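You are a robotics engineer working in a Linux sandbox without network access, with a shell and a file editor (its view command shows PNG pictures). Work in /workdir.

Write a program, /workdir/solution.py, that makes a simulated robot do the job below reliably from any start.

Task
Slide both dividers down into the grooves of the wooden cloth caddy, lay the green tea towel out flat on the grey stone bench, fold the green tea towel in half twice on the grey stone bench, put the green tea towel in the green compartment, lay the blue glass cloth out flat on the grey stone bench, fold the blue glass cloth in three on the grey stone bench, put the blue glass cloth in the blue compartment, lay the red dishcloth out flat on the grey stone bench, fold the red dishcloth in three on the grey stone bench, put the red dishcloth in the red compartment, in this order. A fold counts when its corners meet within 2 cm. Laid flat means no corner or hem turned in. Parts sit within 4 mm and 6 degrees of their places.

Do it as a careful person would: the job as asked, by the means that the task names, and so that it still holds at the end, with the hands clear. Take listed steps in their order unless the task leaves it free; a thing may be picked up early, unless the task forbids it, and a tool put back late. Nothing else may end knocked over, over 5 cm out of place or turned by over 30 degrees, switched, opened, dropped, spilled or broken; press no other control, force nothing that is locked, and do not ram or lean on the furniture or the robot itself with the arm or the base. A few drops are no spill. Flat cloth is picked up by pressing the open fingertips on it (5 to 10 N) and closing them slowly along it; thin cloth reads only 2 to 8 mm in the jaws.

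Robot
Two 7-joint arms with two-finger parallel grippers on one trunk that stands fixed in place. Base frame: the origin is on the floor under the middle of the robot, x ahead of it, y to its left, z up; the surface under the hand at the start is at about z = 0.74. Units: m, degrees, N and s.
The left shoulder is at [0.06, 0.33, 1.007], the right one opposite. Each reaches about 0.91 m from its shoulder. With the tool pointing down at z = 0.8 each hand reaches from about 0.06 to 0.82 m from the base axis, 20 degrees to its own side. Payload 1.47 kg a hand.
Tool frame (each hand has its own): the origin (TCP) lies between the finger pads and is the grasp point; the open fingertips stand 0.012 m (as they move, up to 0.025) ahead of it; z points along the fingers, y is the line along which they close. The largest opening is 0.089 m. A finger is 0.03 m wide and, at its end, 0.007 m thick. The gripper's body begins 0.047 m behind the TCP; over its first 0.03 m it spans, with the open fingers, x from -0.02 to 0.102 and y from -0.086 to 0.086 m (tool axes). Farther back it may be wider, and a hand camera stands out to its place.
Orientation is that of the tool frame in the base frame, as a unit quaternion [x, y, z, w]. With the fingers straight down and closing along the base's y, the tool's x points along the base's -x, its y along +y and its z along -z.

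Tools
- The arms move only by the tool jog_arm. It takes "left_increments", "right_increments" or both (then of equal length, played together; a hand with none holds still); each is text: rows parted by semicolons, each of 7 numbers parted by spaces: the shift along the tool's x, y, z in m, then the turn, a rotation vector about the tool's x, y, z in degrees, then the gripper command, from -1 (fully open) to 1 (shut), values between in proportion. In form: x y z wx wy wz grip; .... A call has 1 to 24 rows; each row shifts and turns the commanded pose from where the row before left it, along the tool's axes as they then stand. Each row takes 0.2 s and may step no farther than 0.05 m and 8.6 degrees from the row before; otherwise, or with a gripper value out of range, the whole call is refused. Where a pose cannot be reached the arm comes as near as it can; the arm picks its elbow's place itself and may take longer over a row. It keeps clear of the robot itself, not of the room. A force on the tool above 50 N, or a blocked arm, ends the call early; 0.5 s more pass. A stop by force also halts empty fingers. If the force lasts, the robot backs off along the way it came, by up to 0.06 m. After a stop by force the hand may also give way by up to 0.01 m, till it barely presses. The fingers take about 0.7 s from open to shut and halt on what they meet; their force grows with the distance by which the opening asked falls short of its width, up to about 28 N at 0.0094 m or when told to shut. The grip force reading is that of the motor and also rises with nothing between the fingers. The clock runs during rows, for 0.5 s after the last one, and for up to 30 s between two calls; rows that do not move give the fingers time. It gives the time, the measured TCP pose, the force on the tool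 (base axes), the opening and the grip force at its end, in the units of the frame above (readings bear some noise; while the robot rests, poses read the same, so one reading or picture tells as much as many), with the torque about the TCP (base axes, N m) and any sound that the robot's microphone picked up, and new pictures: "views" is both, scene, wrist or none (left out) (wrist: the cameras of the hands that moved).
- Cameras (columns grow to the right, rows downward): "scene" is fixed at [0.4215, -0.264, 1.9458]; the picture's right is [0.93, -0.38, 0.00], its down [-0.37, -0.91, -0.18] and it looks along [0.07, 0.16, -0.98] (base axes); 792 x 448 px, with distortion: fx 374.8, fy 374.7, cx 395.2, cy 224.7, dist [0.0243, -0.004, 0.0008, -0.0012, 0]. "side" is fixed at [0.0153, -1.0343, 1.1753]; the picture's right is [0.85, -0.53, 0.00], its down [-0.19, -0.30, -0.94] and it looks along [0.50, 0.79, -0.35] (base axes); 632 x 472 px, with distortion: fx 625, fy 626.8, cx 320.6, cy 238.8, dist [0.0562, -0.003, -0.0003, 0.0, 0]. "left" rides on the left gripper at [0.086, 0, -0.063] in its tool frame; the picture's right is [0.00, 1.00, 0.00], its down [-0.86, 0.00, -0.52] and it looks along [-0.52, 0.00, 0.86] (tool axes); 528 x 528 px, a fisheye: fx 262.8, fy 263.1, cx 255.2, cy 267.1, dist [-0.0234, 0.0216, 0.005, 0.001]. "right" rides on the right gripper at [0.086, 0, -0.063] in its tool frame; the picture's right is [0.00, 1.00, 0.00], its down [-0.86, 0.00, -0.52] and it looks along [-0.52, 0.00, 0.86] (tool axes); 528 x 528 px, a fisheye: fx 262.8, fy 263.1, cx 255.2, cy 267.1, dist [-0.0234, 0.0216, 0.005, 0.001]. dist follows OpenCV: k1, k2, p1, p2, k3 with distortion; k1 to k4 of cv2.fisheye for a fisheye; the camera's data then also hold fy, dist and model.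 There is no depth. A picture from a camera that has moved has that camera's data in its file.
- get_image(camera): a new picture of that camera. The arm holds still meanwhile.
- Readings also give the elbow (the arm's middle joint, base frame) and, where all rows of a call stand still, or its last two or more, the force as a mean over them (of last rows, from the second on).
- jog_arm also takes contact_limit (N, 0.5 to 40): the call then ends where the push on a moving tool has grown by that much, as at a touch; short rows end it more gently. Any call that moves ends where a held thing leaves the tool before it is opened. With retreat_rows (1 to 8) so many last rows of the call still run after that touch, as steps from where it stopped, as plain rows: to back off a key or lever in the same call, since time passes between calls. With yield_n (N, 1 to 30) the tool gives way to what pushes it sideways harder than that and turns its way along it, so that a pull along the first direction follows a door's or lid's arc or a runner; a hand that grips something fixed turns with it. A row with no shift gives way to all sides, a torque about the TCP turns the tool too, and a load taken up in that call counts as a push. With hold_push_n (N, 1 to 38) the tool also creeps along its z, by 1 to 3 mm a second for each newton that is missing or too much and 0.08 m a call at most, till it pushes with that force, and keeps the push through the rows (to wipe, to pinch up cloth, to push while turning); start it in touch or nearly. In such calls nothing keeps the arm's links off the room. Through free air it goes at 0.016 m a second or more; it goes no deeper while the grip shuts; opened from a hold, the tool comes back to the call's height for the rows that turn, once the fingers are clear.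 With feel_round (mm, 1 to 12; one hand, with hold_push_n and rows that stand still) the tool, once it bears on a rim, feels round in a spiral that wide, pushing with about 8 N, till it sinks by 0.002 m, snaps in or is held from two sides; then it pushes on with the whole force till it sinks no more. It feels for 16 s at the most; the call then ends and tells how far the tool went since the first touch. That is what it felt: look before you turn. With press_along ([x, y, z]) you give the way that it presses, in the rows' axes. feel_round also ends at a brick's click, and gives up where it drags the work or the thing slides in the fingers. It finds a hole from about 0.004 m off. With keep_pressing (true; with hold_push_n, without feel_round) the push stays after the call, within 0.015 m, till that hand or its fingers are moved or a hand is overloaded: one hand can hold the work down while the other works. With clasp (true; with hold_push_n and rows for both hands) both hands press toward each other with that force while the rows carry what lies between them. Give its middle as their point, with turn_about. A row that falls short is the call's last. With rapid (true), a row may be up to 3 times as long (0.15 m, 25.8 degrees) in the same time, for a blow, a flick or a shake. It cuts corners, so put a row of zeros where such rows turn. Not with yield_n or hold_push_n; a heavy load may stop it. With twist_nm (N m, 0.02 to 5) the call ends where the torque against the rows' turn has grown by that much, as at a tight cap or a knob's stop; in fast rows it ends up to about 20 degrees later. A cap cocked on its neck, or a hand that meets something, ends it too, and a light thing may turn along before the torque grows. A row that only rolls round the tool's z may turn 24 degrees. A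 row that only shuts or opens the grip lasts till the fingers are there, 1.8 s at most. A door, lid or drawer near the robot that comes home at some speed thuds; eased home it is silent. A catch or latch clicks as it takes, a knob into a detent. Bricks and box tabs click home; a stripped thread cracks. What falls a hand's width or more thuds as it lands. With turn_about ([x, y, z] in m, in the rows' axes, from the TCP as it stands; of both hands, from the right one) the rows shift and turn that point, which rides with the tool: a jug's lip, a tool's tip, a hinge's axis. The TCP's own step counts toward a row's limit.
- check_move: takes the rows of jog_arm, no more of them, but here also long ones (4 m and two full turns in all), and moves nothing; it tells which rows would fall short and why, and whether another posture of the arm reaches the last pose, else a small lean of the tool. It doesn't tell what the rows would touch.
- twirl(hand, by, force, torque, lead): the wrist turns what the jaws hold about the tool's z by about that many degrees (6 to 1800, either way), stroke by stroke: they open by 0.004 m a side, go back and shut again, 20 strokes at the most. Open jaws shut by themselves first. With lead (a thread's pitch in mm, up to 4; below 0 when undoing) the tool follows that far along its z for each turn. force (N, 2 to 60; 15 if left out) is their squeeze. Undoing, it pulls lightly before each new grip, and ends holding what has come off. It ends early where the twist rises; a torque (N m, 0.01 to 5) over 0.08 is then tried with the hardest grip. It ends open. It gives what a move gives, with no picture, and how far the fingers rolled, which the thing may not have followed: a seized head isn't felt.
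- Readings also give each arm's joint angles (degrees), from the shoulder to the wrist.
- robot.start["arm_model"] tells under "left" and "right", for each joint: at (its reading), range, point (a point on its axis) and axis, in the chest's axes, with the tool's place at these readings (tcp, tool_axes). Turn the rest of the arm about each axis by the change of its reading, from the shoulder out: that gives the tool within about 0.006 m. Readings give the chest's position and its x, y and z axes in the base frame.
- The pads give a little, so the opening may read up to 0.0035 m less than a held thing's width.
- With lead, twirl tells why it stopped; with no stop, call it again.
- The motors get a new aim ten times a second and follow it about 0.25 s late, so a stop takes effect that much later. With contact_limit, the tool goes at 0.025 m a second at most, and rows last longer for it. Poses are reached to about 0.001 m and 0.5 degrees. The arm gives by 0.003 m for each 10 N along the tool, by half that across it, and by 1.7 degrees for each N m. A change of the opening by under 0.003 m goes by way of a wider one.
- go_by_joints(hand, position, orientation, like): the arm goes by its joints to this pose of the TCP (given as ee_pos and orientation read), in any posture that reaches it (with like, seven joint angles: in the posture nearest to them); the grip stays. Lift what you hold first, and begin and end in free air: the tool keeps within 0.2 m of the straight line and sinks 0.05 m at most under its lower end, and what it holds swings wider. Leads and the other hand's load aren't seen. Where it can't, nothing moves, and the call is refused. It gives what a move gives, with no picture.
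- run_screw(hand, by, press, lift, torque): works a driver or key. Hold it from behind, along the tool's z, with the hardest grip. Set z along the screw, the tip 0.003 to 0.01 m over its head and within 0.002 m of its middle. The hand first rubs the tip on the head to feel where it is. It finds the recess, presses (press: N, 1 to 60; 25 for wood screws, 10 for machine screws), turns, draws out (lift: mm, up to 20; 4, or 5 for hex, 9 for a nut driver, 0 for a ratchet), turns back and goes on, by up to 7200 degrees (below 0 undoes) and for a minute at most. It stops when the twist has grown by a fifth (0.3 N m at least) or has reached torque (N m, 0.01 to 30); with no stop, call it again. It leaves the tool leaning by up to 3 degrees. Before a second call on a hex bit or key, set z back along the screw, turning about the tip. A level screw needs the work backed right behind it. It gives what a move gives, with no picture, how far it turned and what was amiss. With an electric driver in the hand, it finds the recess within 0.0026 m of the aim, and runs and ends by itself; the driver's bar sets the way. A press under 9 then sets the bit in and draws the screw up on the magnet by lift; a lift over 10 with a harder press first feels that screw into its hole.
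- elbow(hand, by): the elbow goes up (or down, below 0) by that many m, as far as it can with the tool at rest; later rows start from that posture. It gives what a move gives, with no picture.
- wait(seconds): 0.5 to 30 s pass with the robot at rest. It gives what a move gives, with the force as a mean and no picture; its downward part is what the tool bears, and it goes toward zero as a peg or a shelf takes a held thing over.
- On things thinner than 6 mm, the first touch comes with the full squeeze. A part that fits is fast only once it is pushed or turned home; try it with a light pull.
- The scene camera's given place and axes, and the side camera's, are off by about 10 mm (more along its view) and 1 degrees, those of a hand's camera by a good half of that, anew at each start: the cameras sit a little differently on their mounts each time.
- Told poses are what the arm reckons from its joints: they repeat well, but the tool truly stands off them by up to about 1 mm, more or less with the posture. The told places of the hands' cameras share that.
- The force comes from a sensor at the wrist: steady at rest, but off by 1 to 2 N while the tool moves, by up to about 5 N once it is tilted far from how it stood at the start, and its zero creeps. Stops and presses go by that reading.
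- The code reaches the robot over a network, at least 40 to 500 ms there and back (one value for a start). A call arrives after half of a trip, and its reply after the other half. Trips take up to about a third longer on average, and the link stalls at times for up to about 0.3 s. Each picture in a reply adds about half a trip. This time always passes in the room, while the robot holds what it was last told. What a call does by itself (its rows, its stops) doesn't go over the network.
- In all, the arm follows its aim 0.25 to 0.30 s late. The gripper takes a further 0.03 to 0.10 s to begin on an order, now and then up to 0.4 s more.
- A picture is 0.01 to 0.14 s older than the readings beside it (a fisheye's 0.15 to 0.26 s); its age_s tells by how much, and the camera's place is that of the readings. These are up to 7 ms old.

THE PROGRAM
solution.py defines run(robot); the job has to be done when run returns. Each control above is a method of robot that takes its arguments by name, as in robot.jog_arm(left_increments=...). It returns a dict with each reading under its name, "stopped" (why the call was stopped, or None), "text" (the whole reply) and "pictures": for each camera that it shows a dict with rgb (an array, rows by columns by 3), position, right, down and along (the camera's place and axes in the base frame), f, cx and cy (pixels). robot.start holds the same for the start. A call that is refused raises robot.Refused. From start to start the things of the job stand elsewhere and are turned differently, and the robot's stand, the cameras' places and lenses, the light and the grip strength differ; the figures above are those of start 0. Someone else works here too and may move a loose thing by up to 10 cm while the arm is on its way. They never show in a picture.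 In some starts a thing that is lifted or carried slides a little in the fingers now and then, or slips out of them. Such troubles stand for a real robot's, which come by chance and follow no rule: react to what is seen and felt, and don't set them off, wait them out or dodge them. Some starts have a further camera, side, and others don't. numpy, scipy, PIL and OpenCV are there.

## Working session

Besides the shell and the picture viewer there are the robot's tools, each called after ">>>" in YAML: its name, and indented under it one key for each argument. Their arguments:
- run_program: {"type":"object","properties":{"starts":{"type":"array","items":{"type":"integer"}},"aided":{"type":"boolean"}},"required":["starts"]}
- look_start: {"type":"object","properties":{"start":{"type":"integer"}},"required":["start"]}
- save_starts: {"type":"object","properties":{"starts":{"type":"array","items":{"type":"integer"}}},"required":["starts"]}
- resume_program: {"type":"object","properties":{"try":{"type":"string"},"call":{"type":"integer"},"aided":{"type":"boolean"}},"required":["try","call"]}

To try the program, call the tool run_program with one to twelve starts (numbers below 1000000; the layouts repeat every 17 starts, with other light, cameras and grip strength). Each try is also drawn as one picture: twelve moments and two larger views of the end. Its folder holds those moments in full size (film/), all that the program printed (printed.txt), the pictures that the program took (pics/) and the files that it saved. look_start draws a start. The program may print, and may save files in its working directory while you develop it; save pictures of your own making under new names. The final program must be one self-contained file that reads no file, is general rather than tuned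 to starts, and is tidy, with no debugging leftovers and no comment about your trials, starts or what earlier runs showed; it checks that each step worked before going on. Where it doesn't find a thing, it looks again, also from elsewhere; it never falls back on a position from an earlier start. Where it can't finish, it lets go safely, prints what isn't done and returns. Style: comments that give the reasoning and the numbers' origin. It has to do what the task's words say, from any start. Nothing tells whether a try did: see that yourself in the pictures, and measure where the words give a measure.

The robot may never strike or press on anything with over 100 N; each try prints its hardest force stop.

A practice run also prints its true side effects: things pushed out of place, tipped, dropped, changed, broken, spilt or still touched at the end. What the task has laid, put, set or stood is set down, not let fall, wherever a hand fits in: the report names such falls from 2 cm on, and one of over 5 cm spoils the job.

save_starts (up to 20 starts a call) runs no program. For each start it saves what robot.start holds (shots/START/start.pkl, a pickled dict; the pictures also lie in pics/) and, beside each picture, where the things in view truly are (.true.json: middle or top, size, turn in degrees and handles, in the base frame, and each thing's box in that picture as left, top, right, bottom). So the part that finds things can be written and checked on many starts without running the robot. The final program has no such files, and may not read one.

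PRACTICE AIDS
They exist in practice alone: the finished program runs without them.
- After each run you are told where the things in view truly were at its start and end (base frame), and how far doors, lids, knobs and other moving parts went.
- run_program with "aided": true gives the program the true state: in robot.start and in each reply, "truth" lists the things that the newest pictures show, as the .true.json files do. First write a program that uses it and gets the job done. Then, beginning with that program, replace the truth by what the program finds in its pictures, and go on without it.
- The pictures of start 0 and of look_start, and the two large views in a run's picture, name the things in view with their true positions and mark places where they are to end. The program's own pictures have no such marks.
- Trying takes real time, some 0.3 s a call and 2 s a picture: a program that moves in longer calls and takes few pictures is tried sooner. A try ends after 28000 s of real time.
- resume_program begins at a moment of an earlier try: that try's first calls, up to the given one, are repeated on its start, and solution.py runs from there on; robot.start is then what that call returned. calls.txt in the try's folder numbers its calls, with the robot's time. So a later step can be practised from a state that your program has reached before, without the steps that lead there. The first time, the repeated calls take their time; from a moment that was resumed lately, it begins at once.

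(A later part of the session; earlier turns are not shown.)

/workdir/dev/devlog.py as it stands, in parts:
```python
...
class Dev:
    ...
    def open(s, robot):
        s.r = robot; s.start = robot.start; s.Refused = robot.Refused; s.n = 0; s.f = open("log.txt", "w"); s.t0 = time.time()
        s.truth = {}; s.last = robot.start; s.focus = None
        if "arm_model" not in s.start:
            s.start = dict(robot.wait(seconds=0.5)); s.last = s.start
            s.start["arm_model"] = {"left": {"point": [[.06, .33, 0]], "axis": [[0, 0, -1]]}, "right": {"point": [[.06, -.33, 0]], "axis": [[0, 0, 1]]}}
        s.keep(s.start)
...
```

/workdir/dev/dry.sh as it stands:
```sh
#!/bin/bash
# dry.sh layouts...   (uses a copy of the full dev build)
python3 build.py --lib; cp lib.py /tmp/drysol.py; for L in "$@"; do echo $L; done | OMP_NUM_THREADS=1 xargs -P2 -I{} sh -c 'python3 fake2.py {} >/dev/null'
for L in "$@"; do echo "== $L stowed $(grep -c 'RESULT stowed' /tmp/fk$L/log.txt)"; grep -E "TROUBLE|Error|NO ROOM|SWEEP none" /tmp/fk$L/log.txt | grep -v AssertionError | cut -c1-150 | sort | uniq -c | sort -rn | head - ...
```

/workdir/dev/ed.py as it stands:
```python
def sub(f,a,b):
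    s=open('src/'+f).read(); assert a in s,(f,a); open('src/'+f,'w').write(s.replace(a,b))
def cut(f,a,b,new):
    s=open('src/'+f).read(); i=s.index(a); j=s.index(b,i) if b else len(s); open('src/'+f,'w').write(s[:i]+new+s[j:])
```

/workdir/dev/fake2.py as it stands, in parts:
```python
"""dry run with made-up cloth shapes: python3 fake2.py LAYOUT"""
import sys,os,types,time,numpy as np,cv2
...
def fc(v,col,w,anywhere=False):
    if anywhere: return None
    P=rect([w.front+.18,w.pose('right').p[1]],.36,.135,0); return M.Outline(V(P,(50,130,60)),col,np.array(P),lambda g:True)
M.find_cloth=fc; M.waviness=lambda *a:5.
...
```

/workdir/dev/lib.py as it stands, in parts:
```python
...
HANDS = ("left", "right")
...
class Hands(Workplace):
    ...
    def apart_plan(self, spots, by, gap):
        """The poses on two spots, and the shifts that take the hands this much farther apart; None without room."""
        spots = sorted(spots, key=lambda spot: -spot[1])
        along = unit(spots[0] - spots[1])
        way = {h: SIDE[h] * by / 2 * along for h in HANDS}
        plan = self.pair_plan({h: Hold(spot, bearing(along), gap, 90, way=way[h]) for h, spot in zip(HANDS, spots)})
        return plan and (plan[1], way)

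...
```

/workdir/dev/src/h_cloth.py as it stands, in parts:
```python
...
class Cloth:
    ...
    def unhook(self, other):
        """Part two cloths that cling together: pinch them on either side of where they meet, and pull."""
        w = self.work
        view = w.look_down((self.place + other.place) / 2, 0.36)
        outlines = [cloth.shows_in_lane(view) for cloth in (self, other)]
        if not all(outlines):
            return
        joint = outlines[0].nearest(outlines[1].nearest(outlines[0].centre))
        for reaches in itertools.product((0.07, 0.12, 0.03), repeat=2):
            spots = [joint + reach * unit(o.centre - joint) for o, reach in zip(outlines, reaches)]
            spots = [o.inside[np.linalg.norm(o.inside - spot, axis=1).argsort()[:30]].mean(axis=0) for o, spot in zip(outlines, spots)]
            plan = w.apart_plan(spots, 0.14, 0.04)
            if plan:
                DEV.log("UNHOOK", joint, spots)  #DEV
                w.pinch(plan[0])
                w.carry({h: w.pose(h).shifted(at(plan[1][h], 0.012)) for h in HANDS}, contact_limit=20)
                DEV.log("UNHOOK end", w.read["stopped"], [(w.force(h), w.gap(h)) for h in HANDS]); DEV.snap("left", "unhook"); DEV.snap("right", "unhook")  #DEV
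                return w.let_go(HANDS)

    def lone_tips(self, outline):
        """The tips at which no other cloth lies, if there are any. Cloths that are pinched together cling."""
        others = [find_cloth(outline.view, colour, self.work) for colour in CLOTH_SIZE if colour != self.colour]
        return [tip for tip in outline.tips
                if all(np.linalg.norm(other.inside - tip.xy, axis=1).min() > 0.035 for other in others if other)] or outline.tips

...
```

```bash
cd /workdir/dev; cat src/j_job.py src/g_hands.py; cat build.py
```

```text
# ---------------------------------------------------------------- the job

def clear_lane(work, cloth, waiting):
    """See to it that this cloth, and no other, lies in the lane. A neighbour may cling to one that is carried."""
    fetched = False
    for _ in range(12):
        views = work.lane_views()
        present = [c for c in (cloth, *waiting) if any(c.shows_in_lane(view) for view in views)]
        if present == [cloth]:
            return
        if fetched and len(present) > 1:
            present[0].unhook(present[-1])
        if present:
            present[-1].park()
        else:
            cloth.fetch()
        fetched = not present
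    raise Trouble("the cloths do not come apart")


def put_away(work, cloth, waiting):
    clear_lane(work, cloth, waiting)
    cloth.stow(cloth.fold(cloth.lay_flat()))


def withdraw(work):
    """Set down what is held and lift both hands clear."""
    for step in (work.put_down, lambda: work.set_gap({h: 0.04 for h in HANDS}), *(lambda h=h: work.rise(h, 0.9) for h in HANDS)):
        try:
            step()
        except (Trouble, work.robot.Refused):
            pass


def attempt(work, step):
    """Do a step over until its own checks pass. Gives the last trouble if they never do."""
    for _ in range(10):
        try:
            return step()
        except TimeoutError as trouble:
            return trouble
        except (Trouble, work.robot.Refused) as trouble:
            DEV.log("TROUBLE", trouble)  #DEV
            last = trouble
            withdraw(work)
    return last


def run(robot):
    work = Hands(robot)
    DEV.work = work  #DEV
    cloths = [Folder(work, colour, parking) for colour, parking in (("green", -0.8), ("blue", -0.8), ("red", -1.0))]
    steps = {"finding the caddy": work.survey, "setting the dividers": Dividers(work).set_both}
    for i, cloth in enumerate(cloths):
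        steps[f"folding and stowing the {cloth.colour} cloth"] = lambda i=i: put_away(work, cloths[i], cloths[i + 1:])
    for i, step in enumerate(steps.values()):
        DEV.log("STATE step", list(steps)[i], f"t{time.time() - DEV.t0:.0f}")  #DEV
        trouble = attempt(work, step)
        if trouble:
            print(f"Not done: {', '.join(list(steps)[i:])} ({trouble}).")
            break
    else:
        print("Done.")
    withdraw(work)
# ---------------------------------------------------------------- handling cloth

PITCHES = (0, -10, 10, -20, 20, -30, -40)  # the other way the camera would soon reach the bench
FIRM_GAP = 0.0017  # less in the jaws is a shred of hem, which will slip out
OVERHANG = 0.022  # so much cloth juts out over an edge and droops only 5 mm
BITE = 0.018  # and so much of that comes between the pads
TIP_EDGE = 0.011  # half the width of a fingertip


class Hold:
    """Where to pinch: the spot, the bearing of the ridge that the jaws raise, and their opening.
    way is a shift along the bench for which the hand must have room too."""

    def __init__(self, xy, ridge, gap=0.04, leeway=22, floor=BENCH_Z, way=None):
        self.xy, self.ridge, self.gap, self.leeway, self.floor = np.array(xy, float), ridge, gap, leeway, floor
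        self.stations = [np.zeros(3)] if way is None else [np.zeros(3), at(way, 0)]


def corner_hold(tip, leeway=22, way=None):
    """A ridge along the bisector can be smoothed out again, whereas one across it leaves a dog's ear."""
    return Hold(tip.xy - 0.024 * heading(tip.outward), tip.outward, leeway=leeway, way=way)


def either_hand(hold):
    return [{hand: hold} for hand in HANDS]


def resting(xy, yaw, pitch, gap, floor=BENCH_Z):
    """Both fingertips on the floor. Pitched, they touch with their edges on the wrist's side."""
    return tip_pose(at(xy, floor + TIP_EDGE * abs(np.sin(np.radians(pitch)))), yaw, pitch * heading(yaw), gap)


def aloft(xy, height, yaw, lean=(0.0, 0.0)):
    """Shut fingertips at this height over the bench."""
    return tip_pose(at(xy, BENCH_Z + height), yaw, lean)


def parted(poses, up, away):
    """The hands raised, and the right one drawn away from the left."""
    return {h: pose.shifted([0, -away * (h == "right"), up]) for h, pose in poses.items()}


class Hands(Workplace):
    """The moves with which cloth is looked at, picked up and put down."""

    def __init__(self, robot):
        super().__init__(robot)
        self.gathered = {}  # how much cloth each hand's last pinch drew together

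    def lane_right(self):
        """The lane is the free bench that both hands reach: from this y, beside the caddy, to the wall."""
        return float(self.caddy.to_base(CADDY_HALF * CORNERS)[:, 1].max())

    def lane_middle(self, width):
        """The best y for the middle of something this wide: as near to the robot's middle as there is room."""
        least, most = self.lane_right() + 0.05 + width / 2, self.left_wall - 0.07 - width / 2
        return max(least, 0.03) if least < most else (least + most) / 2

    def travel(self, goals, *then):
        """Bring empty hands to their goals by the first way that has room."""
        def raised(poses, apart):
            out = {}
            for h, pose in poses.items():
                p = [min(pose.p[0], self.back - 0.13), min(pose.p[1] + SIDE[h] * apart, self.left_wall - 0.13), max(pose.p[2], 0.9)]
                out[h] = self.within_reach(h, pose.but(p=p, lean=(0, 0)))
            return out

        now = {h: self.pose(h) for h in goals}
        ways = [[], [raised(goals, 0.06)], *([raised(now, apart), raised(goals, apart)] for apart in (0.06, 0.2, 0.35))]
        # Hands that are close together have to part before either of them turns.
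        ways += [[parted(now, 0.06, 0), parted(now, 0.06, 0.16), *way, parted(goals, 0, 0.16)] for way in ways[3:]]
        for way in ways:
            try:
                return self.move(*self.eased(self.track([*way, goals], 0.22))[1:-1], goals, *then)
            except NoRoom:
                pass
        raise NoRoom("the hands find no way there")

    def straighten(self):
        for hand in HANDS:
            pose = self.pose(hand)
            if norm(self.body(hand, pose)[0][-1] - self.read[hand + "_elbow"]) > 0.035 or abs(self.read[hand + "_joint angles"][2]) > 25:
                self.swing(hand, pose)

    def aside(self, hand, xy):
        """Where a hand waits while the other one works at xy."""
        if hand == "right":
            return Pose([0.42, min(xy[1] - 0.42, -0.25), 0.98], 170, gap=0.04)
        if xy[1] < self.left_wall - 0.42:
            return Pose([0.49, self.left_wall - 0.13, 1.03], 265, gap=0.04)
        return Pose([0.41, self.left_wall - 0.13, 1.3], 255, gap=0.04)

    def hover(self, xy, height=0.31):
        """Bring the left hand's camera over xy, with the right hand drawn aside and both elbows upright."""
        xy = np.clip(xy, [0.48, -0.2], [self.back - 0.14, self.left_wall - 0.1])
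        self.travel({"left": self.viewpoint("left", xy, height, 270), "right": self.aside("right", xy)})
        self.straighten()

    def look_down(self, xy, height):
        self.hover(xy, height)
        return self.look("left")

    def lane_views(self):
        return [self.look_down([self.front + 0.28, y], 0.38) for y in (self.lane_right() + 0.15, self.left_wall - 0.16)]

    def look_right(self, xy, height=0.3):
        """A view of the bench around xy from the right hand, beyond the lane."""
        self.travel({"left": self.aside("left", [0, min(xy[1], -0.1)])})
        self.rise("right", 0.92)
        self.swing("right", self.viewpoint("right", xy, height, self.middle_yaw("right", xy) - 30))
        return self.look("right")

    def pinch_poses(self, hand, hold):
        """(cost, pose) of the ways in which a hand can take a hold, best first. The hand may only
        pitch about the closing line, since both fingertips have to bear on the bench."""
        options = []
        for twist in (t for t in (0, 22, -22, 45, -45, 68, -68, 90) if abs(t) <= hold.leeway):
            for yaw in self.yaws(hand, hold.xy, hold.ridge + twist, slack=17):
                for pitch in PITCHES:
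                    pose = resting(hold.xy + TIP_EDGE * np.sign(pitch) * heading(yaw), yaw, pitch, hold.gap, hold.floor)
                    if all(self.can_land(hand, pose.shifted(by), hold.floor > BENCH_Z) for by in hold.stations):
                        cost = (twist / 40) ** 2 + abs(pitch) / 12 + (abs(yaw - self.middle_yaw(hand, hold.xy)) / 170) ** 3
                        options.append((cost, pose))
        return sorted(options, key=lambda option: option[0])

    def fits(self, hand, pose, in_caddy=False):
        """Whether a hand on the bench keeps off the walls and the caddy."""
        centres, radii = self.body(hand, pose)
        room = np.r_[self.from_caddy(centres[:2]) + in_caddy, self.room_around(centres[2:])]
        return min((room - radii).min(), self.elbow_room(hand, centres)) > 0.004

    def can_land(self, hand, pose, in_caddy=False):
        above = pose.shifted(UP * 0.06)
        return self.reaches(hand, above) and self.fits(hand, pose, in_caddy) and self.fits(hand, above, in_caddy)

    def can_part(self, poses):
        return all(self.clearance(parted(poses, *by)) > 0.004 for by in ((0, 0), (0.06, 0), (0.06, 0.05), (0.06, 0.1)))

    def pair_plan(self, holds, extra_cost=lambda hand, pose: 0.0):
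        """(cost, poses) of the cheapest way to take {hand: Hold} with room between the hands, or None."""
        options = {h: sorted(((c + extra_cost(h, p), p) for c, p in self.pinch_poses(h, holds[h])), key=lambda x: x[0])[:20] for h in HANDS}
        pairs = sorted(((a + b, {"left": p, "right": q}) for a, p in options["left"] for b, q in options["right"]), key=lambda x: x[0])
        return next(((cost, poses) for cost, poses in pairs[:120]
                     if all(self.can_part({h: p.shifted(part * holds[h].stations[-1]) for h, p in poses.items()})
                            for part in (0, 1, 0.3, 0.6))), None)

    def touch_down(self, poses, newtons, rows=4, height=0.06):
        self.travel(*(parted(poses, z, 0) for z in (height, 0.025, 0.012, 0.006)))
        self.press({h: [p.gap] * rows for h, p in poses.items()}, newtons)

    def close_on(self, hands, newtons, still=None):
        """Close the fingers slowly along the cloth that they bear on."""
        gaps = {h: self.asked_gap[h] for h in hands}
        steps = int(min(gaps.values()) / 0.0036)  # steps under 3 mm would go by way of a wider opening
        # Rubbing on the bench can halt the fingers, and they then squeeze only 9.4 mm farther.
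        # So the order to shut comes when they are all but there, and again if they still end slack.
        self.press({h: [*np.linspace(gap, 0.004, steps)[1:], 0] for h, gap in gaps.items()}, newtons, still)
        first = {h: (self.gap(h), self.read[h + "_finger_force"]) for h in hands}  #DEV
        slack = [h for h in hands if self.holds(h) and self.read[h + "_finger_force"] < 15]
        if slack:
            self.press({h: [self.gap(h) + 0.002, 0] for h in slack}, 3)
        DEV.log("PINCH", newtons, " ".join(f"{h[0]} {gaps[h]*1000:.0f} p{norm(self.pose(h).lean):.0f} {first[h][0]*1000:.1f}/{first[h][1]:.0f} ={self.gap(h)*1000:.1f}" for h in hands))  #DEV
        self.gathered.update(gaps)

    def pinch(self, poses, still=None):
        """Press the open fingertips on the cloth and close them, wider each time that they miss."""
        for height, least in ((0.06, FIRM_GAP), (0.025, FIRM_GAP), (0.025, EMPTY_GAP)):
            self.touch_down(poses, 8, height=height)
            self.close_on(poses, 8, still)
            poses = {h: p.opened(p.gap + 0.008) for h, p in poses.items() if self.gap(h) < least}
            if not poses:
                return
            self.set_gap({h: p.gap for h, p in poses.items()})
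        raise Trouble("the fingers did not catch the cloth")

    def press(self, gaps, newtons, still=None):
        """Bear on the bench while the fingers go through these openings. With still ({hand: plan direction})
        a hand moves along, so that the cloth stays where it is on that side of it."""
        rows = {}
        for hand in gaps:
            pose = self.pose(hand)
            side = at(still[hand] if still else (0, 0), 0)
            drift = -0.5 * abs(pose.axes[:, 1] @ unit(side)) * pose.axes.T @ side
            rows[hand] = [(drift * change, np.zeros(3), gap) for gap, change in zip(gaps[hand], np.diff([pose.gap, *gaps[hand]]))]
            rows[hand][-1] = (np.zeros(3), *rows[hand][-1][1:])  # a row without a shift waits for the fingers
        self.play(rows, hold_push_n=newtons)

    def apart_plan(self, spots, by, gap):
        """The poses on two spots, and the shifts that take the hands this much farther apart; None without room."""
        spots = sorted(spots, key=lambda spot: -spot[1])
        along = unit(spots[0] - spots[1])
        way = {h: SIDE[h] * by / 2 * along for h in HANDS}
        plan = self.pair_plan({h: Hold(spot, bearing(along), gap, 90, way=way[h]) for h, spot in zip(HANDS, spots)})
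        return plan and (plan[1], way)

    def draw_apart(self, spots, by):
        """Bear on two spots of cloth and draw them apart. Tells whether the hands had room."""
        plan = self.apart_plan(spots, by, 0.015)
        if plan:
            self.touch_down(plan[0], 5)
            self.move(*[{h: self.pose(h).shifted(at(plan[1][h], 0)) for h in HANDS}] * 2, speed=0.02, hold_push_n=5)
            self.back_off(HANDS)
        return bool(plan)

    def slide_plans(self, hand, hold, way):
        """(cost, poses) of the ways in which a hand can go along with a hold. way: the cloth's frames."""
        spots = [frame.to_base(way[0].to_own(hold.xy)) for frame in way]
        yaws = [y for t in range(-60, 91, 30) if abs(t) <= hold.leeway for y in self.yaws(hand, hold.xy, hold.ridge + t, slack=15)]
        plans = []
        for yaw, wanted in itertools.product(yaws, (0, -20, 20)):
            roll = max(abs(yaw + frame.yaw - self.middle_yaw(hand, xy)) for frame, xy in zip(way, spots))
            poses = []
            for frame, xy in zip(way, spots) if roll < 160 else ():
                options = (resting(xy, yaw + frame.yaw, pitch, hold.gap) for pitch in sorted(PITCHES, key=lambda p: abs(p - wanted)))
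                poses.append(next((p for p in options if self.can_land(hand, p)), None))
                if poses[-1] is None:
                    break
            if poses and poses[-1]:
                plans.append((max(norm(p.lean) for p in poses) / 12 + (roll / 170) ** 3 + abs(wrap(yaw - hold.ridge, 180)) / 200, poses))
        return plans

    def slide(self, choices, middle, goal, turn=0.0, stay=False):
        """Push a cloth about on the bench, so that it turns while its middle goes to goal. choices: the
        {hand: Hold} to pick from. Cloth grips cloth better than stone, so all of it follows, folds and all."""
        count = int(max(norm(goal - middle) / 0.04, abs(turn) / 12)) + 2
        way = [Frame(*(middle + part * (goal - middle)), part * turn) for part in np.linspace(0, 1, count)]
        plans = [(sum(cost for cost, _ in picked), [dict(zip(holds, poses)) for poses in zip(*(poses for _, poses in picked))])
                 for holds in choices for picked in itertools.product(*(self.slide_plans(h, holds[h], way) for h in holds))]
        track = next((track for _, track in sorted(plans, key=lambda plan: plan[0])
                      if len(track[0]) == 1 or all(self.can_part(poses) for poses in (track[0], *track[:0:-1]))), None)
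        if track is None:
            DEV.log("NO SLIDE", middle, goal, turn, [{h[0]: (x[h].xy, len(self.slide_plans(h, x[h], way))) for h in x} for x in choices])  #DEV
            raise NoRoom("the hands cannot slide it there")
        for idle in set(HANDS) - set(track[0]):
            self.travel({idle: self.aside(idle, max((poses[OTHER[idle]].p for poses in track), key=lambda p: SIDE[idle] * p[1]))})
        self.touch_down(track[0], 5)
        sunk = {h: self.pose(h).p - pose.p for h, pose in track[0].items()}
        self.move(*({h: p.shifted(sunk[h]) for h, p in poses.items()} for poses in track[1:]), speed=0.12, hold_push_n=5)
        if not stay:
            self.back_off(sunk)

    def overhang(self, y, colour):
        """How far the longest layer juts out, by its dye and its white lines against the shade under the bench."""
        grid = Grid((self.front - 0.06, y - 0.02), (self.front + 0.03, y + 0.02), BENCH_Z + 0.001, 0.001)
        rgb = self.look("right").sample(grid.points)
        light = rgb.max(axis=-1) / np.median(rgb[-25:].max(axis=-1))
        # The floor has dark reds and blues of its own, but no green.
        cloth = (tint(rgb, colour) > 0.14) & (light > (0.2 if colour == "green" else 0.5)) | (light > 0.6)
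        # A dark band under 11 mm wide is only the shadow of one layer on the next.
        bare = ndimage.binary_opening(ndimage.uniform_filter1d(cloth.mean(axis=1), 3) < 0.35, np.ones(11))
        return self.front - grid.xy[bare, 0, 0].max(initial=0) - grid.cell

    def scoop(self, y, colour):
        """The left hand bears on a packet and feeds its end out over the bench's front edge, and the right one
        grips all the layers there.

        The lower finger passes under it as flat as the robot's own base plate allows. Cloth buckles rather
        than slide up the pad, so the finger then rises and levels out about the spot on which the end rests.
        """
        def under(ahead, up, tilt, depth=0.021, gap=0.062):
            along, upper = (np.array([np.cos(a), 0, np.sin(a)]) for a in np.radians([tilt - 90, tilt]))
            return tip_pose([self.front - OVERHANG + ahead, y, BENCH_Z + up] + depth * along + gap / 2 * upper, 270, (tilt, 0), gap)

        self.travel({"right": under(0, 0, 32, -0.06)})
        self.swing("right", under(0, 0, 32, -0.06))
        for _ in range(5):
            # While it is still on the stone the end hardly shows, so it is fed out in short steps.
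            pin, seen = self.pose("left"), self.overhang(y, colour)
            self.go("left", *[pin.shifted([seen - OVERHANG if seen > 0.005 else -0.011, 0, 0])] * 2, speed=0.03, hold_push_n=5)
            DEV.log("SCOOP overhang", mm(seen), mm(pin.p[0] - self.pose("left").p[0]))  #DEV
            if seen > 0.005:
                break
        else:
            raise Trouble("the end of the cloth is not at the edge")
        DEV.snap("right", "scoop0"); DEV.track(DEV.folder)  #DEV
        self.go("right", *(under(-0.007, -0.005, 32, depth) for depth in (0, 0.013, 0.021)), speed=0.12)
        self.go("right", under(-0.002, -0.004, 32), under(-0.002, 0.005, 38, gap=0.052), under(-0.001, 0.014, 46, gap=0.042),
                *(under(0.003, 0.022, 51, gap=gap) for gap in np.linspace(0.032, 0.004, 7)), speed=0.05)
        self.set_gap({"right": 0.0})
        DEV.log("SCOOP first", round(self.gap("right") * 1000, 1), self.read["right_finger_force"])  #DEV
        if self.holds("right") and self.read["right_finger_force"] < 15:  # halted by the first, loose touch
            self.play({"right": [(np.zeros(3), np.zeros(3), gap) for gap in (self.gap("right") + 0.002, 0.0)]})
        DEV.snap("right", "scoop3"); DEV.log("SCOOP", round(self.gap("right") * 1000, 1), self.read["right_finger_force"], self.force("right")); DEV.track(DEV.folder)  #DEV

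    def slip_out(self, forward):
        """Let go of an end: the upper finger lifts off, then the lower one slips out from under it."""
        pose = self.pose("right")
        upper = pose.axes[:, 1] * -np.sign(pose.axes[:2, 1] @ forward)
        wide = [pose.opened(gap).shifted(upper * (gap - 0.004) / 2) for gap in (0.008, 0.016, 0.024, 0.032, 0.032)]
        out = at(0.012 * forward, 0) - 0.035 * pose.axes[:, 2]
        self.go("right", *wide, wide[-1].shifted(out), wide[-1].shifted(out + UP * 0.05), speed=0.08)

    def check_hold(self, hands):
        if not all(self.holds(h) for h in hands):
            raise Trouble("it has slipped out of the fingers")

    def let_go(self, hands, gap=0.04):
        self.set_gap({h: gap for h in hands})
        self.back_off(hands)

    def smooth_off(self, hands, still=None, beyond=0.016):
        """Undo a pinch: the cloth keeps its creases unless the fingers rub them out as they open."""
        self.press({h: [0] * 4 + [*np.linspace(0, self.gathered[h] + beyond, 9)] for h in hands}, 4, still)
        self.back_off(hands)

    def back_off(self, hands):
        self.carry({h: self.pose(h).shifted(UP * 0.07) for h in hands}, speed=0.15)

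    def trail(self, poses_at, length, start, end):
        """Lay down what hangs by this length over start, drawing it to end.

        The way down is flattest where the foot lands, so that the foot is dragged out and not run over.
        """
        along = unit(end - start)
        way = [(start + 0.02 * along, length), (start + 0.11 * along, length - 0.045), (end - 0.04 * along, 0.02), (end, 0.004)]
        self.carry(*(poses_at(xy, height) for xy, height in way), speed=0.18)

    def put_down(self):
        """After a mishap: set down whatever is in the fingers, well inside the bench's edges."""
        for hand in HANDS:
            if self.asked_gap[hand] == 0 and not self.holds(hand):
                self.set_gap({hand: 0.04})
        now = {h: self.pose(h) for h in HANDS if self.holds(h)}
        if not now:
            return
        tips = np.array([pose.tip for pose in now.values()])
        if tips[:, 2].max() > BENCH_Z + 0.02:
            inward = np.maximum([self.front + 0.16, self.lane_right() + 0.06] - tips[:, :2].min(axis=0), 0)
            self.carry({h: p.shifted(at(inward, 0)) for h, p in now.items()},
                       {h: aloft(p.tip[:2] + inward, 0.01, p.yaw) for h, p in now.items()}, speed=0.15)
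        self.smooth_off(now)
import sys,glob,re,os
os.chdir('/workdir/dev')
src="\n\n".join(open(f).read() for f in sorted(glob.glob('src/*.py')))
if '--final' in sys.argv:
    src="\n".join(l for l in src.split("\n") if not l.rstrip().endswith('#DEV'))
else:
    src=src.replace("def run(robot)","def main(robot)")+open('devlog.py').read()+open('lay.py').read()
    open('lib.py','w').write(src)
    if '--lib' in sys.argv: sys.exit()
    for f in sys.argv[1:]: src+="\n"+open(f).read()
compile(src,'solution.py','exec')
open('/workdir/solution.py','w').write(src)
```

```bash
cd /workdir/dev; python3 - <<'E'
s=open('fake2.py').read()
s=s.replace("    if anywhere: return None\n","    if anywhere or sys._getframe(1).f_code.co_name!='halve_again': return None\n")
open('fake2.py','w').write(s)
from ed import sub
sub('h_cloth.py','''        for reaches in itertools.product((0.07, 0.12, 0.03), repeat=2):''','''        for reaches in itertools.product((0.11, 0.07, 0.03), repeat=2):''')
sub('h_cloth.py','''            plan = w.apart_plan(spots, 0.14, 0.04)''','''            plan = w.apart_plan(spots, 0.2, 0.04) or w.apart_plan(spots, 0.14, 0.04)''')
sub('h_cloth.py','''for h in HANDS}, contact_limit=20)''','''for h in HANDS}, contact_limit=38)''')
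sub('h_cloth.py','''if there are any. Cloths that are pinched together cling."""''','''if there are any: elsewhere a pinch might catch two."""''')
E
time ./dry.sh 0 6; grep -n "limit" devlog.py lay.py | head -20
```

```text
== 0 stowed 3
== 6 stowed 3
devlog.py:32:    pics = {}; picks = {}; rng = np.random.default_rng(); limit = 6500
devlog.py:47:        if time.time() - s.t0 > s.limit + 500 * p.flat: raise TimeoutError
devlog.py:86:            if time.time() - s.t0 > s.limit + 700: raise TimeoutError
real	0m29.754s
user	0m50.645s
sys	0m0.442s
```

```bash
cd /workdir/dev; cat src/a_motion.py; grep -h UNHOOK /workdir/runs/046_*/log.txt | head -40
```

```text
import itertools
import re
import time

import cv2
import numpy as np
from scipy import ndimage
from scipy.optimize import least_squares
from scipy.spatial.transform import Rotation

HANDS = ("left", "right")
OTHER = {"left": "right", "right": "left"}
SIDE = {"left": 1.0, "right": -1.0}
FULL_GAP = 0.089
EMPTY_GAP = 0.0008  # cloth reads 2 mm or more in the jaws
UPPER_ARM, FOREARM = 0.298, 0.351
BENCH_Z = 0.74
BASE_PLATE_Z = 0.728  # the plate on which the arms stand
CORNERS = np.array([[-1, -1], [1, -1], [1, 1], [-1, 1]])
UP = np.array([0.0, 0.0, 1.0])


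class Trouble(Exception):
    """A step went wrong in a way that calls for a new look and a new attempt."""


class NoRoom(Trouble):
    """A move was not begun, because an arm would have hit something."""


# ---------------------------------------------------------------- geometry

def norm(v):
    return float(np.linalg.norm(v))


def unit(v):
    return np.asarray(v, float) / max(norm(v), 1e-9)


def heading(deg):
    return np.array([np.cos(np.radians(deg)), np.sin(np.radians(deg))])


def bearing(v):
    return float(np.degrees(np.arctan2(v[1], v[0])))


def across(v):
    return np.array([-v[1], v[0]])


def wrap(deg, period=360.0):
    return (deg + period / 2) % period - period / 2


def at(xy, z):
    """Plan positions (one or many) lifted to the height z."""
    xy = np.asarray(xy, float)[..., :2]
    return np.concatenate([xy, np.broadcast_to(z, xy.shape[:-1])[..., None]], axis=-1)


def fit_line(points):
    """A point on the best line through the points, and its direction from the first to the last."""
    middle = points.mean(axis=0)
    direction = np.linalg.svd(points - middle, full_matrices=False)[2][0]
    return middle, direction * np.sign(direction @ (points[-1] - points[0]))


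def crossing(first, second):
    (p, a), (q, b) = first, second
    return p + a * np.linalg.lstsq(np.column_stack([a, -b]), q - p, rcond=None)[0][0]


def turned(rotvec_deg):
    return cv2.Rodrigues(np.radians(np.asarray(rotvec_deg, float)))[0]


def tool_axes(yaw, lean=(0.0, 0.0)):
    """Fingers down, turned by yaw, then swung |lean| degrees toward the plan direction lean.

    The camera then looks toward heading(yaw) and the jaws close across that direction.
    """
    return turned([lean[1], -lean[0], 0]) @ turned([0, 0, yaw]) @ np.diag([-1.0, 1.0, -1.0])


def tip_length(gap):
    """Fingertips ahead of the TCP: an arc from 25 mm (shut) to 12 mm (open), per the data sheet."""
    return 0.025 - 0.013 * (gap / FULL_GAP) ** 2.6


class Pose:
    """Where a hand is or shall go. yaw is not wrapped, so that it also tells the way round."""

    def __init__(self, p, yaw, lean=(0.0, 0.0), gap=0.0):
        self.p, self.yaw = np.array(p, float), float(yaw)
        self.lean, self.gap = np.array(lean, float), float(gap)

    def but(self, **changes):
        return Pose(**{**vars(self), **changes})

    def shifted(self, by):
        return self.but(p=self.p + by)

    def opened(self, gap):
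        return tip_pose(self.tip, self.yaw, self.lean, gap)

    def toward(self, goal, part):
        return Pose(**{k: v + (vars(goal)[k] - v) * part for k, v in vars(self).items()})

    @property
    def axes(self):
        return tool_axes(self.yaw, self.lean)

    @property
    def tip(self):
        return self.p + self.axes[:, 2] * tip_length(self.gap)


def tip_pose(tip, yaw, lean=(0.0, 0.0), gap=0.0):
    """The pose that brings the point between the fingertips to tip."""
    return Pose(np.asarray(tip) - tool_axes(yaw, lean)[:, 2] * tip_length(gap), yaw, lean, gap)


# ---------------------------------------------------------------- arms

class Arms:
    """Turns poses in the base frame into rows of jog_arm, and keeps the newest readings."""

    def __init__(self, robot):
        self.robot, self.read = robot, robot.start
        chest = np.array(self.read["chest position"])
        model = robot.start["arm_model"]
        self.shoulder = {h: chest + model[h]["point"][0] for h in HANDS}
        # The arms are mirror images: their first and last joints count in opposite senses.
        self.sense = {h: model[h]["axis"][0][2] for h in HANDS}
        self.asked_gap = {h: FULL_GAP for h in HANDS}

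    def gap(self, hand):
        return self.read[hand + "_finger_gap"]

    def holds(self, hand):
        return self.asked_gap[hand] == 0 and self.gap(hand) > EMPTY_GAP

    def force(self, hand):
        return np.array(self.read[hand + "_contact_force"])

    def axes(self, hand):
        return Rotation.from_quat(self.read[hand + "_orientation"]).as_matrix()

    def pose(self, hand):
        p, axes = np.array(self.read[hand + "_ee_pos"]), self.axes(hand)
        lean = unit(axes[:2, 2]) * np.degrees(np.arctan2(norm(axes[:2, 2]), -axes[2, 2]))
        yaw = bearing(-(turned([lean[1], -lean[0], 0]).T @ axes)[:, 0])
        by_wrist = self.middle_yaw(hand, p) - self.sense[hand] * self.read[hand + "_joint angles"][6]
        return Pose(p, by_wrist + wrap(yaw - by_wrist), lean, self.asked_gap[hand])

    def middle_yaw(self, hand, p):
        """The yaw at which the last joint stands mid-range; it turns 175 degrees either way."""
        return bearing(np.asarray(p)[:2] - self.shoulder[hand][:2]) + 180

    def yaws(self, hand, p, yaw, period=180.0, slack=25.0):
        """All yaws equal to this one, up to period, that leave the last joint some slack."""
        middle = self.middle_yaw(hand, p)
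        options = middle + wrap(yaw - middle, period) + period * np.arange(-2, 3)
        return [float(y) for y in options if abs(y - middle) <= 175 - slack]

    def wrist(self, hand, pose):
        """By arm_model it lies 0.247 m behind the TCP and 0.076 m off the tool's axis, on the near side."""
        along = pose.axes[:, 2]
        behind = pose.p - 0.247 * along
        radial = unit(behind[:2] - self.shoulder[hand][:2])
        return behind - 0.076 * unit(np.cross(along, [-radial[1], radial[0], 0]))

    def stretch(self, hand, pose):
        """Distance from shoulder to wrist: 0.644 m when the arm is straight."""
        return norm(self.wrist(hand, pose) - self.shoulder[hand])

    def body(self, hand, pose):
        """Centres and radii of spheres that cover the hand and, with the elbow upright, the forearm."""
        finger, link = pose.gap / 2 + 0.005, 0.03 + 0.4 * pose.gap
        parts = np.array([[0, finger, 0, 0.017], [0, -finger, 0, 0.017], [0, link, -0.05, 0.022],
                          [0, -link, -0.05, 0.022], [0.086, 0, -0.066, 0.024], [-0.045, 0, -0.07, 0.022],
                          [0, 0.02, -0.1, 0.043], [0, -0.02, -0.1, 0.043], [0, 0, -0.16, 0.05], [0, 0, -0.235, 0.058]])
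        wrist = self.wrist(hand, pose)
        out = wrist - self.shoulder[hand]
        part = (UPPER_ARM ** 2 - FOREARM ** 2 + out @ out) / (2 * out @ out)
        rise = np.sqrt(max(UPPER_ARM ** 2 - part ** 2 * out @ out, 0))
        elbow = self.shoulder[hand] + part * out + rise * unit(UP - out * out[2] / (out @ out))
        return (np.vstack([pose.p + parts[:, :3] @ pose.axes.T, np.linspace(wrist, elbow, 5)]),
                np.r_[parts[:, 3], np.linspace(0.06, 0.08, 5)])

    def margins(self, poses):
        """The distances that the arms keep from each other and from the room, with these poses."""
        bodies = {h: self.body(h, poses.get(h) or self.pose(h)) for h in HANDS}
        (left, left_radii), (right, right_radii) = bodies.values()
        apart = np.linalg.norm(left[:, None] - right, axis=-1) - left_radii[:, None] - right_radii
        # The fingers, first in a body, are there to touch things.
        room = [self.room_around(bodies[h][0][2:]) - bodies[h][1][2:] for h in poses]
        return np.concatenate([apart.min(axis=0), *room, [self.elbow_room(h, bodies[h][0]) for h in poses]])

    def elbow_room(self, hand, body):
        """The elbow has its housing on one side, out to 0.115 m, and it wanders. Once the upper arm
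        tips back past the vertical, the elbow gives way sideways rather than backward."""
        wrist, elbow, shoulder = body[-5], body[-1], self.shoulder[hand]
        back = max((elbow - shoulder)[:2] @ heading(self.middle_yaw(hand, wrist)), 0)
        sideways = shoulder + [0, SIDE[hand] * 1.2 * back, UPPER_ARM]
        return float((self.room_around(np.array([elbow, sideways])) - [0.152, 0.12]).min())

    def clearance(self, poses):
        return float(self.margins(poses).min())

    def room_around(self, points):
        """How far each point is from what stands in the room."""
        raise NotImplementedError

    def mind_elbow(self):
        """Straight moves let the left elbow wander toward the wall, by up to 10 mm a row. Near the
        wall it is raised upright again. Tells how many rows may pass before the next such check."""
        def spare():
            return self.room_around(np.array([self.read["left_elbow"]]))[0] - 0.135

        if spare() < 0.05 and self.read["left_elbow"][1] - self.body("left", self.pose("left"))[0][-1, 1] > 0.015:
            before = spare()  #DEV
            self.read = self.robot.elbow(hand="left", by=0.08)
            DEV.log("ELBOW", round(before, 3), round(spare(), 3))  #DEV
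        return int(np.clip(spare() / 0.01, 3, 24))

    def check_way(self, track):
        """The robot's own guard knows neither the room nor the cameras on the hands."""
        least = min(0.0, self.clearance(track[0]) - 0.003)
        if any(self.clearance(poses) < least for poses in track[1:]):
            DEV.log("NO ROOM", np.argmin([self.clearance(p) for p in track]), len(track), round(min(self.clearance(p) for p in track), 3), {h[0]: (p.p, round(p.yaw), p.lean.round()) for h, p in track[-1].items()})  #DEV
            raise NoRoom("there is no room for that move")

    def reaches(self, hand, pose):
        return 0.21 < self.stretch(hand, pose) < 0.632

    def within_reach(self, hand, pose):
        """The pose, leaning outward about the fingertips no more than the arm needs."""
        outward = heading(self.middle_yaw(hand, pose.p) - 180)
        for degrees in range(0, 56, 2):
            option = tip_pose(pose.tip, pose.yaw, pose.lean + outward * degrees, pose.gap)
            if self.stretch(hand, option) < 0.625:
                break
        return option

    def play(self, rows, **options):
        """rows: for each hand a list of (shift, turn, opening) in tool axes."""
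        text = {h + "_increments": "; ".join(
            " ".join(f"{v:.5f}" for v in (*shift, *turn, np.clip(1 - 2 * gap / FULL_GAP, -1, 1)))
            for shift, turn, gap in rows[h]) for h in rows}
        self.read = self.robot.jog_arm(**text, **options)
        for hand in rows:
            self.asked_gap[hand] = rows[hand][-1][2]
        return self.read["stopped"]

    def track(self, waypoints, speed):
        """Poses row by row, on straight lines from where the hands are through waypoints ({hand: Pose})."""
        hands = [h for h in HANDS if any(h in w for w in waypoints)]
        track = [{h: self.pose(h) for h in hands}]
        for waypoint in waypoints:
            start = track[-1]
            goal = {**start, **waypoint}
            # A row lasts 0.2 s and may hold 0.05 m and 8.6 degrees. In a leaning hand, yaw and lean partly add up.
            count = max(max(norm(goal[h].p - start[h].p) / (0.2 * speed),
                            norm([goal[h].yaw - start[h].yaw, *(goal[h].lean - start[h].lean)]) / (8.2 - norm(goal[h].lean) / 40))
                        for h in hands)
            count = max(1, int(np.ceil(count)))
            track += [{h: start[h].toward(goal[h], (i + 1) / count) for h in hands} for i in range(count)]
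        return track

    def eased(self, track):
        """The track with the same fingertips, but the wrists swung as far as reach and room demand."""
        def posed(change):
            return {h: tip_pose(p.tip, p.yaw + c[0], p.lean + c[1:], p.gap)
                    for (h, p), c in zip(wanted.items(), change.reshape(-1, 3))}

        def faults(change):
            poses = posed(change)
            limits = [(self.stretch(h, p) - 0.618, 0.22 - self.stretch(h, p),
                       (abs(p.yaw - self.middle_yaw(h, p.p)) - 158) / 1000) for h, p in poses.items()]
            excess = np.maximum(np.r_[np.ravel(limits), 0.012 - self.margins(poses)], 0)
            return np.r_[excess / 0.003, change / 30, (change - before) / 40]

        out, before = track[:1], np.zeros(3 * len(track[0]))
        for wanted in track[1:]:
            if norm(faults(before)) > 0.01:
                before = least_squares(faults, before, method="lm", ftol=1e-3, max_nfev=60).x
            out.append(posed(before))
        return out

    def carry(self, *waypoints, speed=0.24, **options):
        """Like move, where only the fingertips' way matters."""
        return self.move(*self.eased(self.track(waypoints, 0.9 * speed))[1:], speed=speed, **options)

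    def move(self, *waypoints, speed=0.24, **options):
        """Go through waypoints in straight lines. Tells whether a touch ended it."""
        track = self.track(waypoints, speed)
        hands = list(track[0])
        self.check_way(track)
        while len(track) > 1:
            count = self.mind_elbow() if "left" in hands and not options else 24
            rows = {h: [(a[h].axes.T @ (b[h].p - a[h].p),
                         Rotation.from_matrix(a[h].axes.T @ b[h].axes).as_rotvec(degrees=True), b[h].gap)
                        for a, b in zip(track, track[1:count + 1])] for h in hands}
            loaded = [h for h in HANDS if self.holds(h)]
            stopped = self.play(rows, **options)
            if not stopped:
                track = track[count:]
            elif "left the tool" in stopped and all(self.gap(h) > EMPTY_GAP for h in loaded):
                # Fingers that merely rested on something set this stop off too, as they rise.
                track = self.track(track[int(re.search(r"row (\d+)", stopped + "row 1")[1]):], speed)
            elif "contact_limit" in options:
                return True
            else:
                raise Trouble(stopped)
        return False

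    def go(self, hand, *poses, **options):
        return self.move(*({hand: pose} for pose in poses), **options)

    def set_gap(self, gaps):
        self.play({h: [(np.zeros(3), np.zeros(3), gap)] for h, gap in gaps.items()})

    def swing(self, hand, pose):
        """Go there through free air and arrive with the elbow upright, where it clears the walls.
        Straight moves let the elbow wander, so every cycle of work holds one of these."""
        self.check_way([{hand: self.pose(hand).toward(pose, part)} for part in np.linspace(0, 1, 10)])
        middle, sense = self.middle_yaw(hand, pose.p), self.sense[hand]
        upright = [sense * (middle - 180), 10.0, 0.0, 100.0, 0.0, 80.0, sense * (middle - pose.yaw)]
        try:
            self.read = self.robot.go_by_joints(hand=hand, position=pose.p.tolist(), like=upright,
                                                orientation=Rotation.from_matrix(pose.axes).as_quat().tolist())
        except self.robot.Refused as e:  #DEV
            DEV.log("SWING REFUSED", e); self.go(hand, pose.but(gap=self.asked_gap[hand]))  #DEV
        except self.robot.Refused:
            self.go(hand, pose.but(gap=self.asked_gap[hand]))
        if self.read["stopped"]:
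            raise Trouble(self.read["stopped"])
UNHOOK [0.4761 0.2632] [array([0.481 , 0.3023]), array([0.5715, 0.1895])]
UNHOOK end None [(array([0.4, 0.4, 0.3]), 0.0027), (array([0.3, 0.7, 0.8]), 0.002)]
UNHOOK [0.6144 0.0818] [array([0.5635, 0.1905]), array([0.6297, 0.0555])]
UNHOOK end stopped in row 2 (right hand): the force on the tool changed by as much as was asked; the commanded pose now lies on the row's line, as far along as the tool got [(array([ 3.5, -5.4,  0.7]), 0.0024), (array([-3.3,  6.6,  0.5]), 0.0024)]
UNHOOK [0.4742 0.2471] [array([0.4042, 0.2387]), array([0.5585, 0.1625])]
UNHOOK end stopped in row 2 (right hand): the force on the tool changed by as much as was asked; the commanded pose now lies on the row's line, as far along as the tool got [(array([ 5.2, -2.4,  0.1]), 0.0037), (array([-5.6,  2.8,  2.6]), 0.0027)]
UNHOOK [0.5504 0.1564] [array([0.5343, 0.2248]), array([0.5875, 0.0975])]
UNHOOK end stopped in row 2 (left hand): the force on the tool changed by as much as was asked; the commanded pose now lies on the row's line, as far along as the tool got [(array([ 1.2, -4.1,  1.1]), 0.002), (array([-1.8,  4.3,  0.8]), 0.0037)]
UNHOOK [0.5401 0.1706] [array([0.5384, 0.2407]), array([0.5792, 0.1133])]
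UNHOOK end stopped in row 2 (left hand): the force on the tool changed by as much as was asked; the commanded pose now lies on the row's line, as far along as the tool got [(array([ 2.4, -6.3,  0.2]), 0.0028), (array([-2.3,  5.9,  0.4]), 0.004)]
UNHOOK [0.5719 0.0817] [array([0.5273, 0.1936]), array([0.5895, 0.0575])]
UNHOOK end stopped in row 2 (left hand): the force on the tool changed by as much as was asked; the commanded pose now lies on the row's line, as far along as the tool got [(array([ 2. , -4. , -0.2]), 0.002), (array([-2.1,  3.5,  0.6]), 0.0044)]
UNHOOK [0.4915 0.2275] [array([0.5183, 0.2792]), array([0.5833, 0.1504])]
UNHOOK end None [(array([ 0.3,  0.2, -0.5]), 0.004), (array([0.1, 0.1, 0.4]), 0.0036)]
UNHOOK [0.6202 0.0939] [array([0.5535, 0.1935]), array([0.6368, 0.0693])]
UNHOOK end stopped in row 2 (left hand): the force on the tool changed by as much as was asked; the commanded pose now lies on the row's line, as far along as the tool got [(array([ 2.6, -3.8,  0. ]), 0.0029), (array([-2.3,  3.2,  0.8]), 0.0029)]
UNHOOK [0.5217 0.1781] [array([0.4896, 0.2407]), array([0.5707, 0.1288])]
UNHOOK end stopped in row 2 (right hand): the force on the tool changed by as much as was asked; the commanded pose now lies on the row's line, as far along as the tool got [(array([ 1.4, -1.5,  0.4]), 0.0032), (array([-1.3,  1.9,  0.1]), 0.0032)]
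UNHOOK [0.5891 0.0919] [array([0.5265, 0.1935]), array([0.6055, 0.0655])]
UNHOOK end stopped in row 2 (right hand): the force on the tool changed by as much as was asked; the commanded pose now lies on the row's line, as far along as the tool got [(array([ 2. , -2.5,  0.7]), 0.0032), (array([-2. ,  2.9,  0.6]), 0.0032)]
UNHOOK [0.5498 0.1218] [array([0.5145, 0.1825]), array([0.5865, 0.0625])]
UNHOOK end stopped in row 2 (left hand): the force on the tool changed by as much as was asked; the commanded pose now lies on the row's line, as far along as the tool got [(array([ 3.2, -3.6, -0.5]), 0.0032), (array([-2.7,  4.1,  1.6]), 0.0025)]
UNHOOK [0.566  0.0908] [array([0.5288, 0.2053]), array([0.5791, 0.0636])]
UNHOOK end stopped in row 2 (right hand): the force on the tool changed by as much as was asked; the commanded pose now lies on the row's line, as far along as the tool got [(array([ 2.1, -5.3,  0.5]), 0.0025), (array([-1.9,  4.6,  0.6]), 0.0019)]
UNHOOK [0.4731 0.1923] [array([0.4653, 0.262 ]), array([0.524 , 0.1452])]
UNHOOK end stopped in row 2 (left hand): the force on the tool changed by as much as was asked; the commanded pose now lies on the row's line, as far along as the tool got [(array([ 4. , -6.4,  0.4]), 0.0037), (array([-3.5,  6.4, -0.1]), 0.0019)]
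UNHOOK [0.5071 0.1706] [array([0.498, 0.24 ]), array([0.5573, 0.122 ])]
UNHOOK end stopped in row 2 (left hand): the force on the tool changed by as much as was asked; the commanded pose now lies on the row's line, as far along as the tool got [(array([ 3.1, -5.8,  0. ]), 0.004), (array([-2.5,  5.2,  0.6]), 0.0037)]
UNHOOK [0.5719 0.1281] [array([0.5265, 0.1815]), array([0.6144, 0.0727])]
UNHOOK end stopped in row 2 (left hand): the force on the tool changed by as much as was asked; the commanded pose now lies on the row's line, as far along as the tool got [(array([ 2.7, -3.8,  0.1]), 0.0037), (array([-2.2,  2.6,  1.2]), 0.0043)]
```

```bash
cd /workdir/dev; cat x16.py; for d in /workdir/runs/046_*; do echo $d; grep -n "contact_limit\": 20\|contact_limit=20\|contact_limit.: 20" $d/calls.txt | cut -c1-60; grep UNHOOK $d/log.txt | sed 's/stopped.*got/STOP/' | cut -c1-150; done; head -5 /workdir/runs/046_start13/calls.txt 2>/dev/null | cut -c1-200
```

```text
def main(robot):
    w=DEV.work=Hands(robot); DEV.limit=480
    cloths=[Folder(w,c,y) for c,y in zip(("blue","red"),(-0.8,-1.0))]
    attempt(w,w.survey)
    attempt(w,lambda:clear_lane(w,cloths[0],cloths[1:]))
/workdir/runs/046_start115
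UNHOOK [0.4761 0.2632] [array([0.481 , 0.3023]), array([0.5715, 0.1895])]
UNHOOK end None [(array([0.4, 0.4, 0.3]), 0.0027), (array([0.3, 0.7, 0.8]), 0.002)]
UNHOOK [0.6144 0.0818] [array([0.5635, 0.1905]), array([0.6297, 0.0555])]
UNHOOK end STOP [(array([ 3.5, -5.4,  0.7]), 0.0024), (array([-3.3,  6.6,  0.5]), 0.0024)]
UNHOOK [0.4742 0.2471] [array([0.4042, 0.2387]), array([0.5585, 0.1625])]
UNHOOK end STOP [(array([ 5.2, -2.4,  0.1]), 0.0037), (array([-5.6,  2.8,  2.6]), 0.0027)]
UNHOOK [0.5504 0.1564] [array([0.5343, 0.2248]), array([0.5875, 0.0975])]
UNHOOK end STOP [(array([ 1.2, -4.1,  1.1]), 0.002), (array([-1.8,  4.3,  0.8]), 0.0037)]
/workdir/runs/046_start132
UNHOOK [0.5401 0.1706] [array([0.5384, 0.2407]), array([0.5792, 0.1133])]
UNHOOK end STOP [(array([ 2.4, -6.3,  0.2]), 0.0028), (array([-2.3,  5.9,  0.4]), 0.004)]
UNHOOK [0.5719 0.0817] [array([0.5273, 0.1936]), array([0.5895, 0.0575])]
UNHOOK end STOP [(array([ 2. , -4. , -0.2]), 0.002), (array([-2.1,  3.5,  0.6]), 0.0044)]
/workdir/runs/046_start81
UNHOOK [0.4915 0.2275] [array([0.5183, 0.2792]), array([0.5833, 0.1504])]
UNHOOK end None [(array([ 0.3,  0.2, -0.5]), 0.004), (array([0.1, 0.1, 0.4]), 0.0036)]
UNHOOK [0.6202 0.0939] [array([0.5535, 0.1935]), array([0.6368, 0.0693])]
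UNHOOK end STOP [(array([ 2.6, -3.8,  0. ]), 0.0029), (array([-2.3,  3.2,  0.8]), 0.0029)]
UNHOOK [0.5217 0.1781] [array([0.4896, 0.2407]), array([0.5707, 0.1288])]
UNHOOK end STOP [(array([ 1.4, -1.5,  0.4]), 0.0032), (array([-1.3,  1.9,  0.1]), 0.0032)]
UNHOOK [0.5891 0.0919] [array([0.5265, 0.1935]), array([0.6055, 0.0655])]
UNHOOK end STOP [(array([ 2. , -2.5,  0.7]), 0.0032), (array([-2. ,  2.9,  0.6]), 0.0032)]
UNHOOK [0.5498 0.1218] [array([0.5145, 0.1825]), array([0.5865, 0.0625])]
UNHOOK end STOP [(array([ 3.2, -3.6, -0.5]), 0.0032), (array([-2.7,  4.1,  1.6]), 0.0025)]
/workdir/runs/046_start98
UNHOOK [0.566  0.0908] [array([0.5288, 0.2053]), array([0.5791, 0.0636])]
UNHOOK end STOP [(array([ 2.1, -5.3,  0.5]), 0.0025), (array([-1.9,  4.6,  0.6]), 0.0019)]
UNHOOK [0.4731 0.1923] [array([0.4653, 0.262 ]), array([0.524 , 0.1452])]
UNHOOK end STOP [(array([ 4. , -6.4,  0.4]), 0.0037), (array([-3.5,  6.4, -0.1]), 0.0019)]
UNHOOK [0.5071 0.1706] [array([0.498, 0.24 ]), array([0.5573, 0.122 ])]
UNHOOK end STOP [(array([ 3.1, -5.8,  0. ]), 0.004), (array([-2.5,  5.2,  0.6]), 0.0037)]
UNHOOK [0.5719 0.1281] [array([0.5265, 0.1815]), array([0.6144, 0.0727])]
UNHOOK end STOP [(array([ 2.7, -3.8,  0.1]), 0.0037), (array([-2.2,  2.6,  1.2]), 0.0043)]
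```

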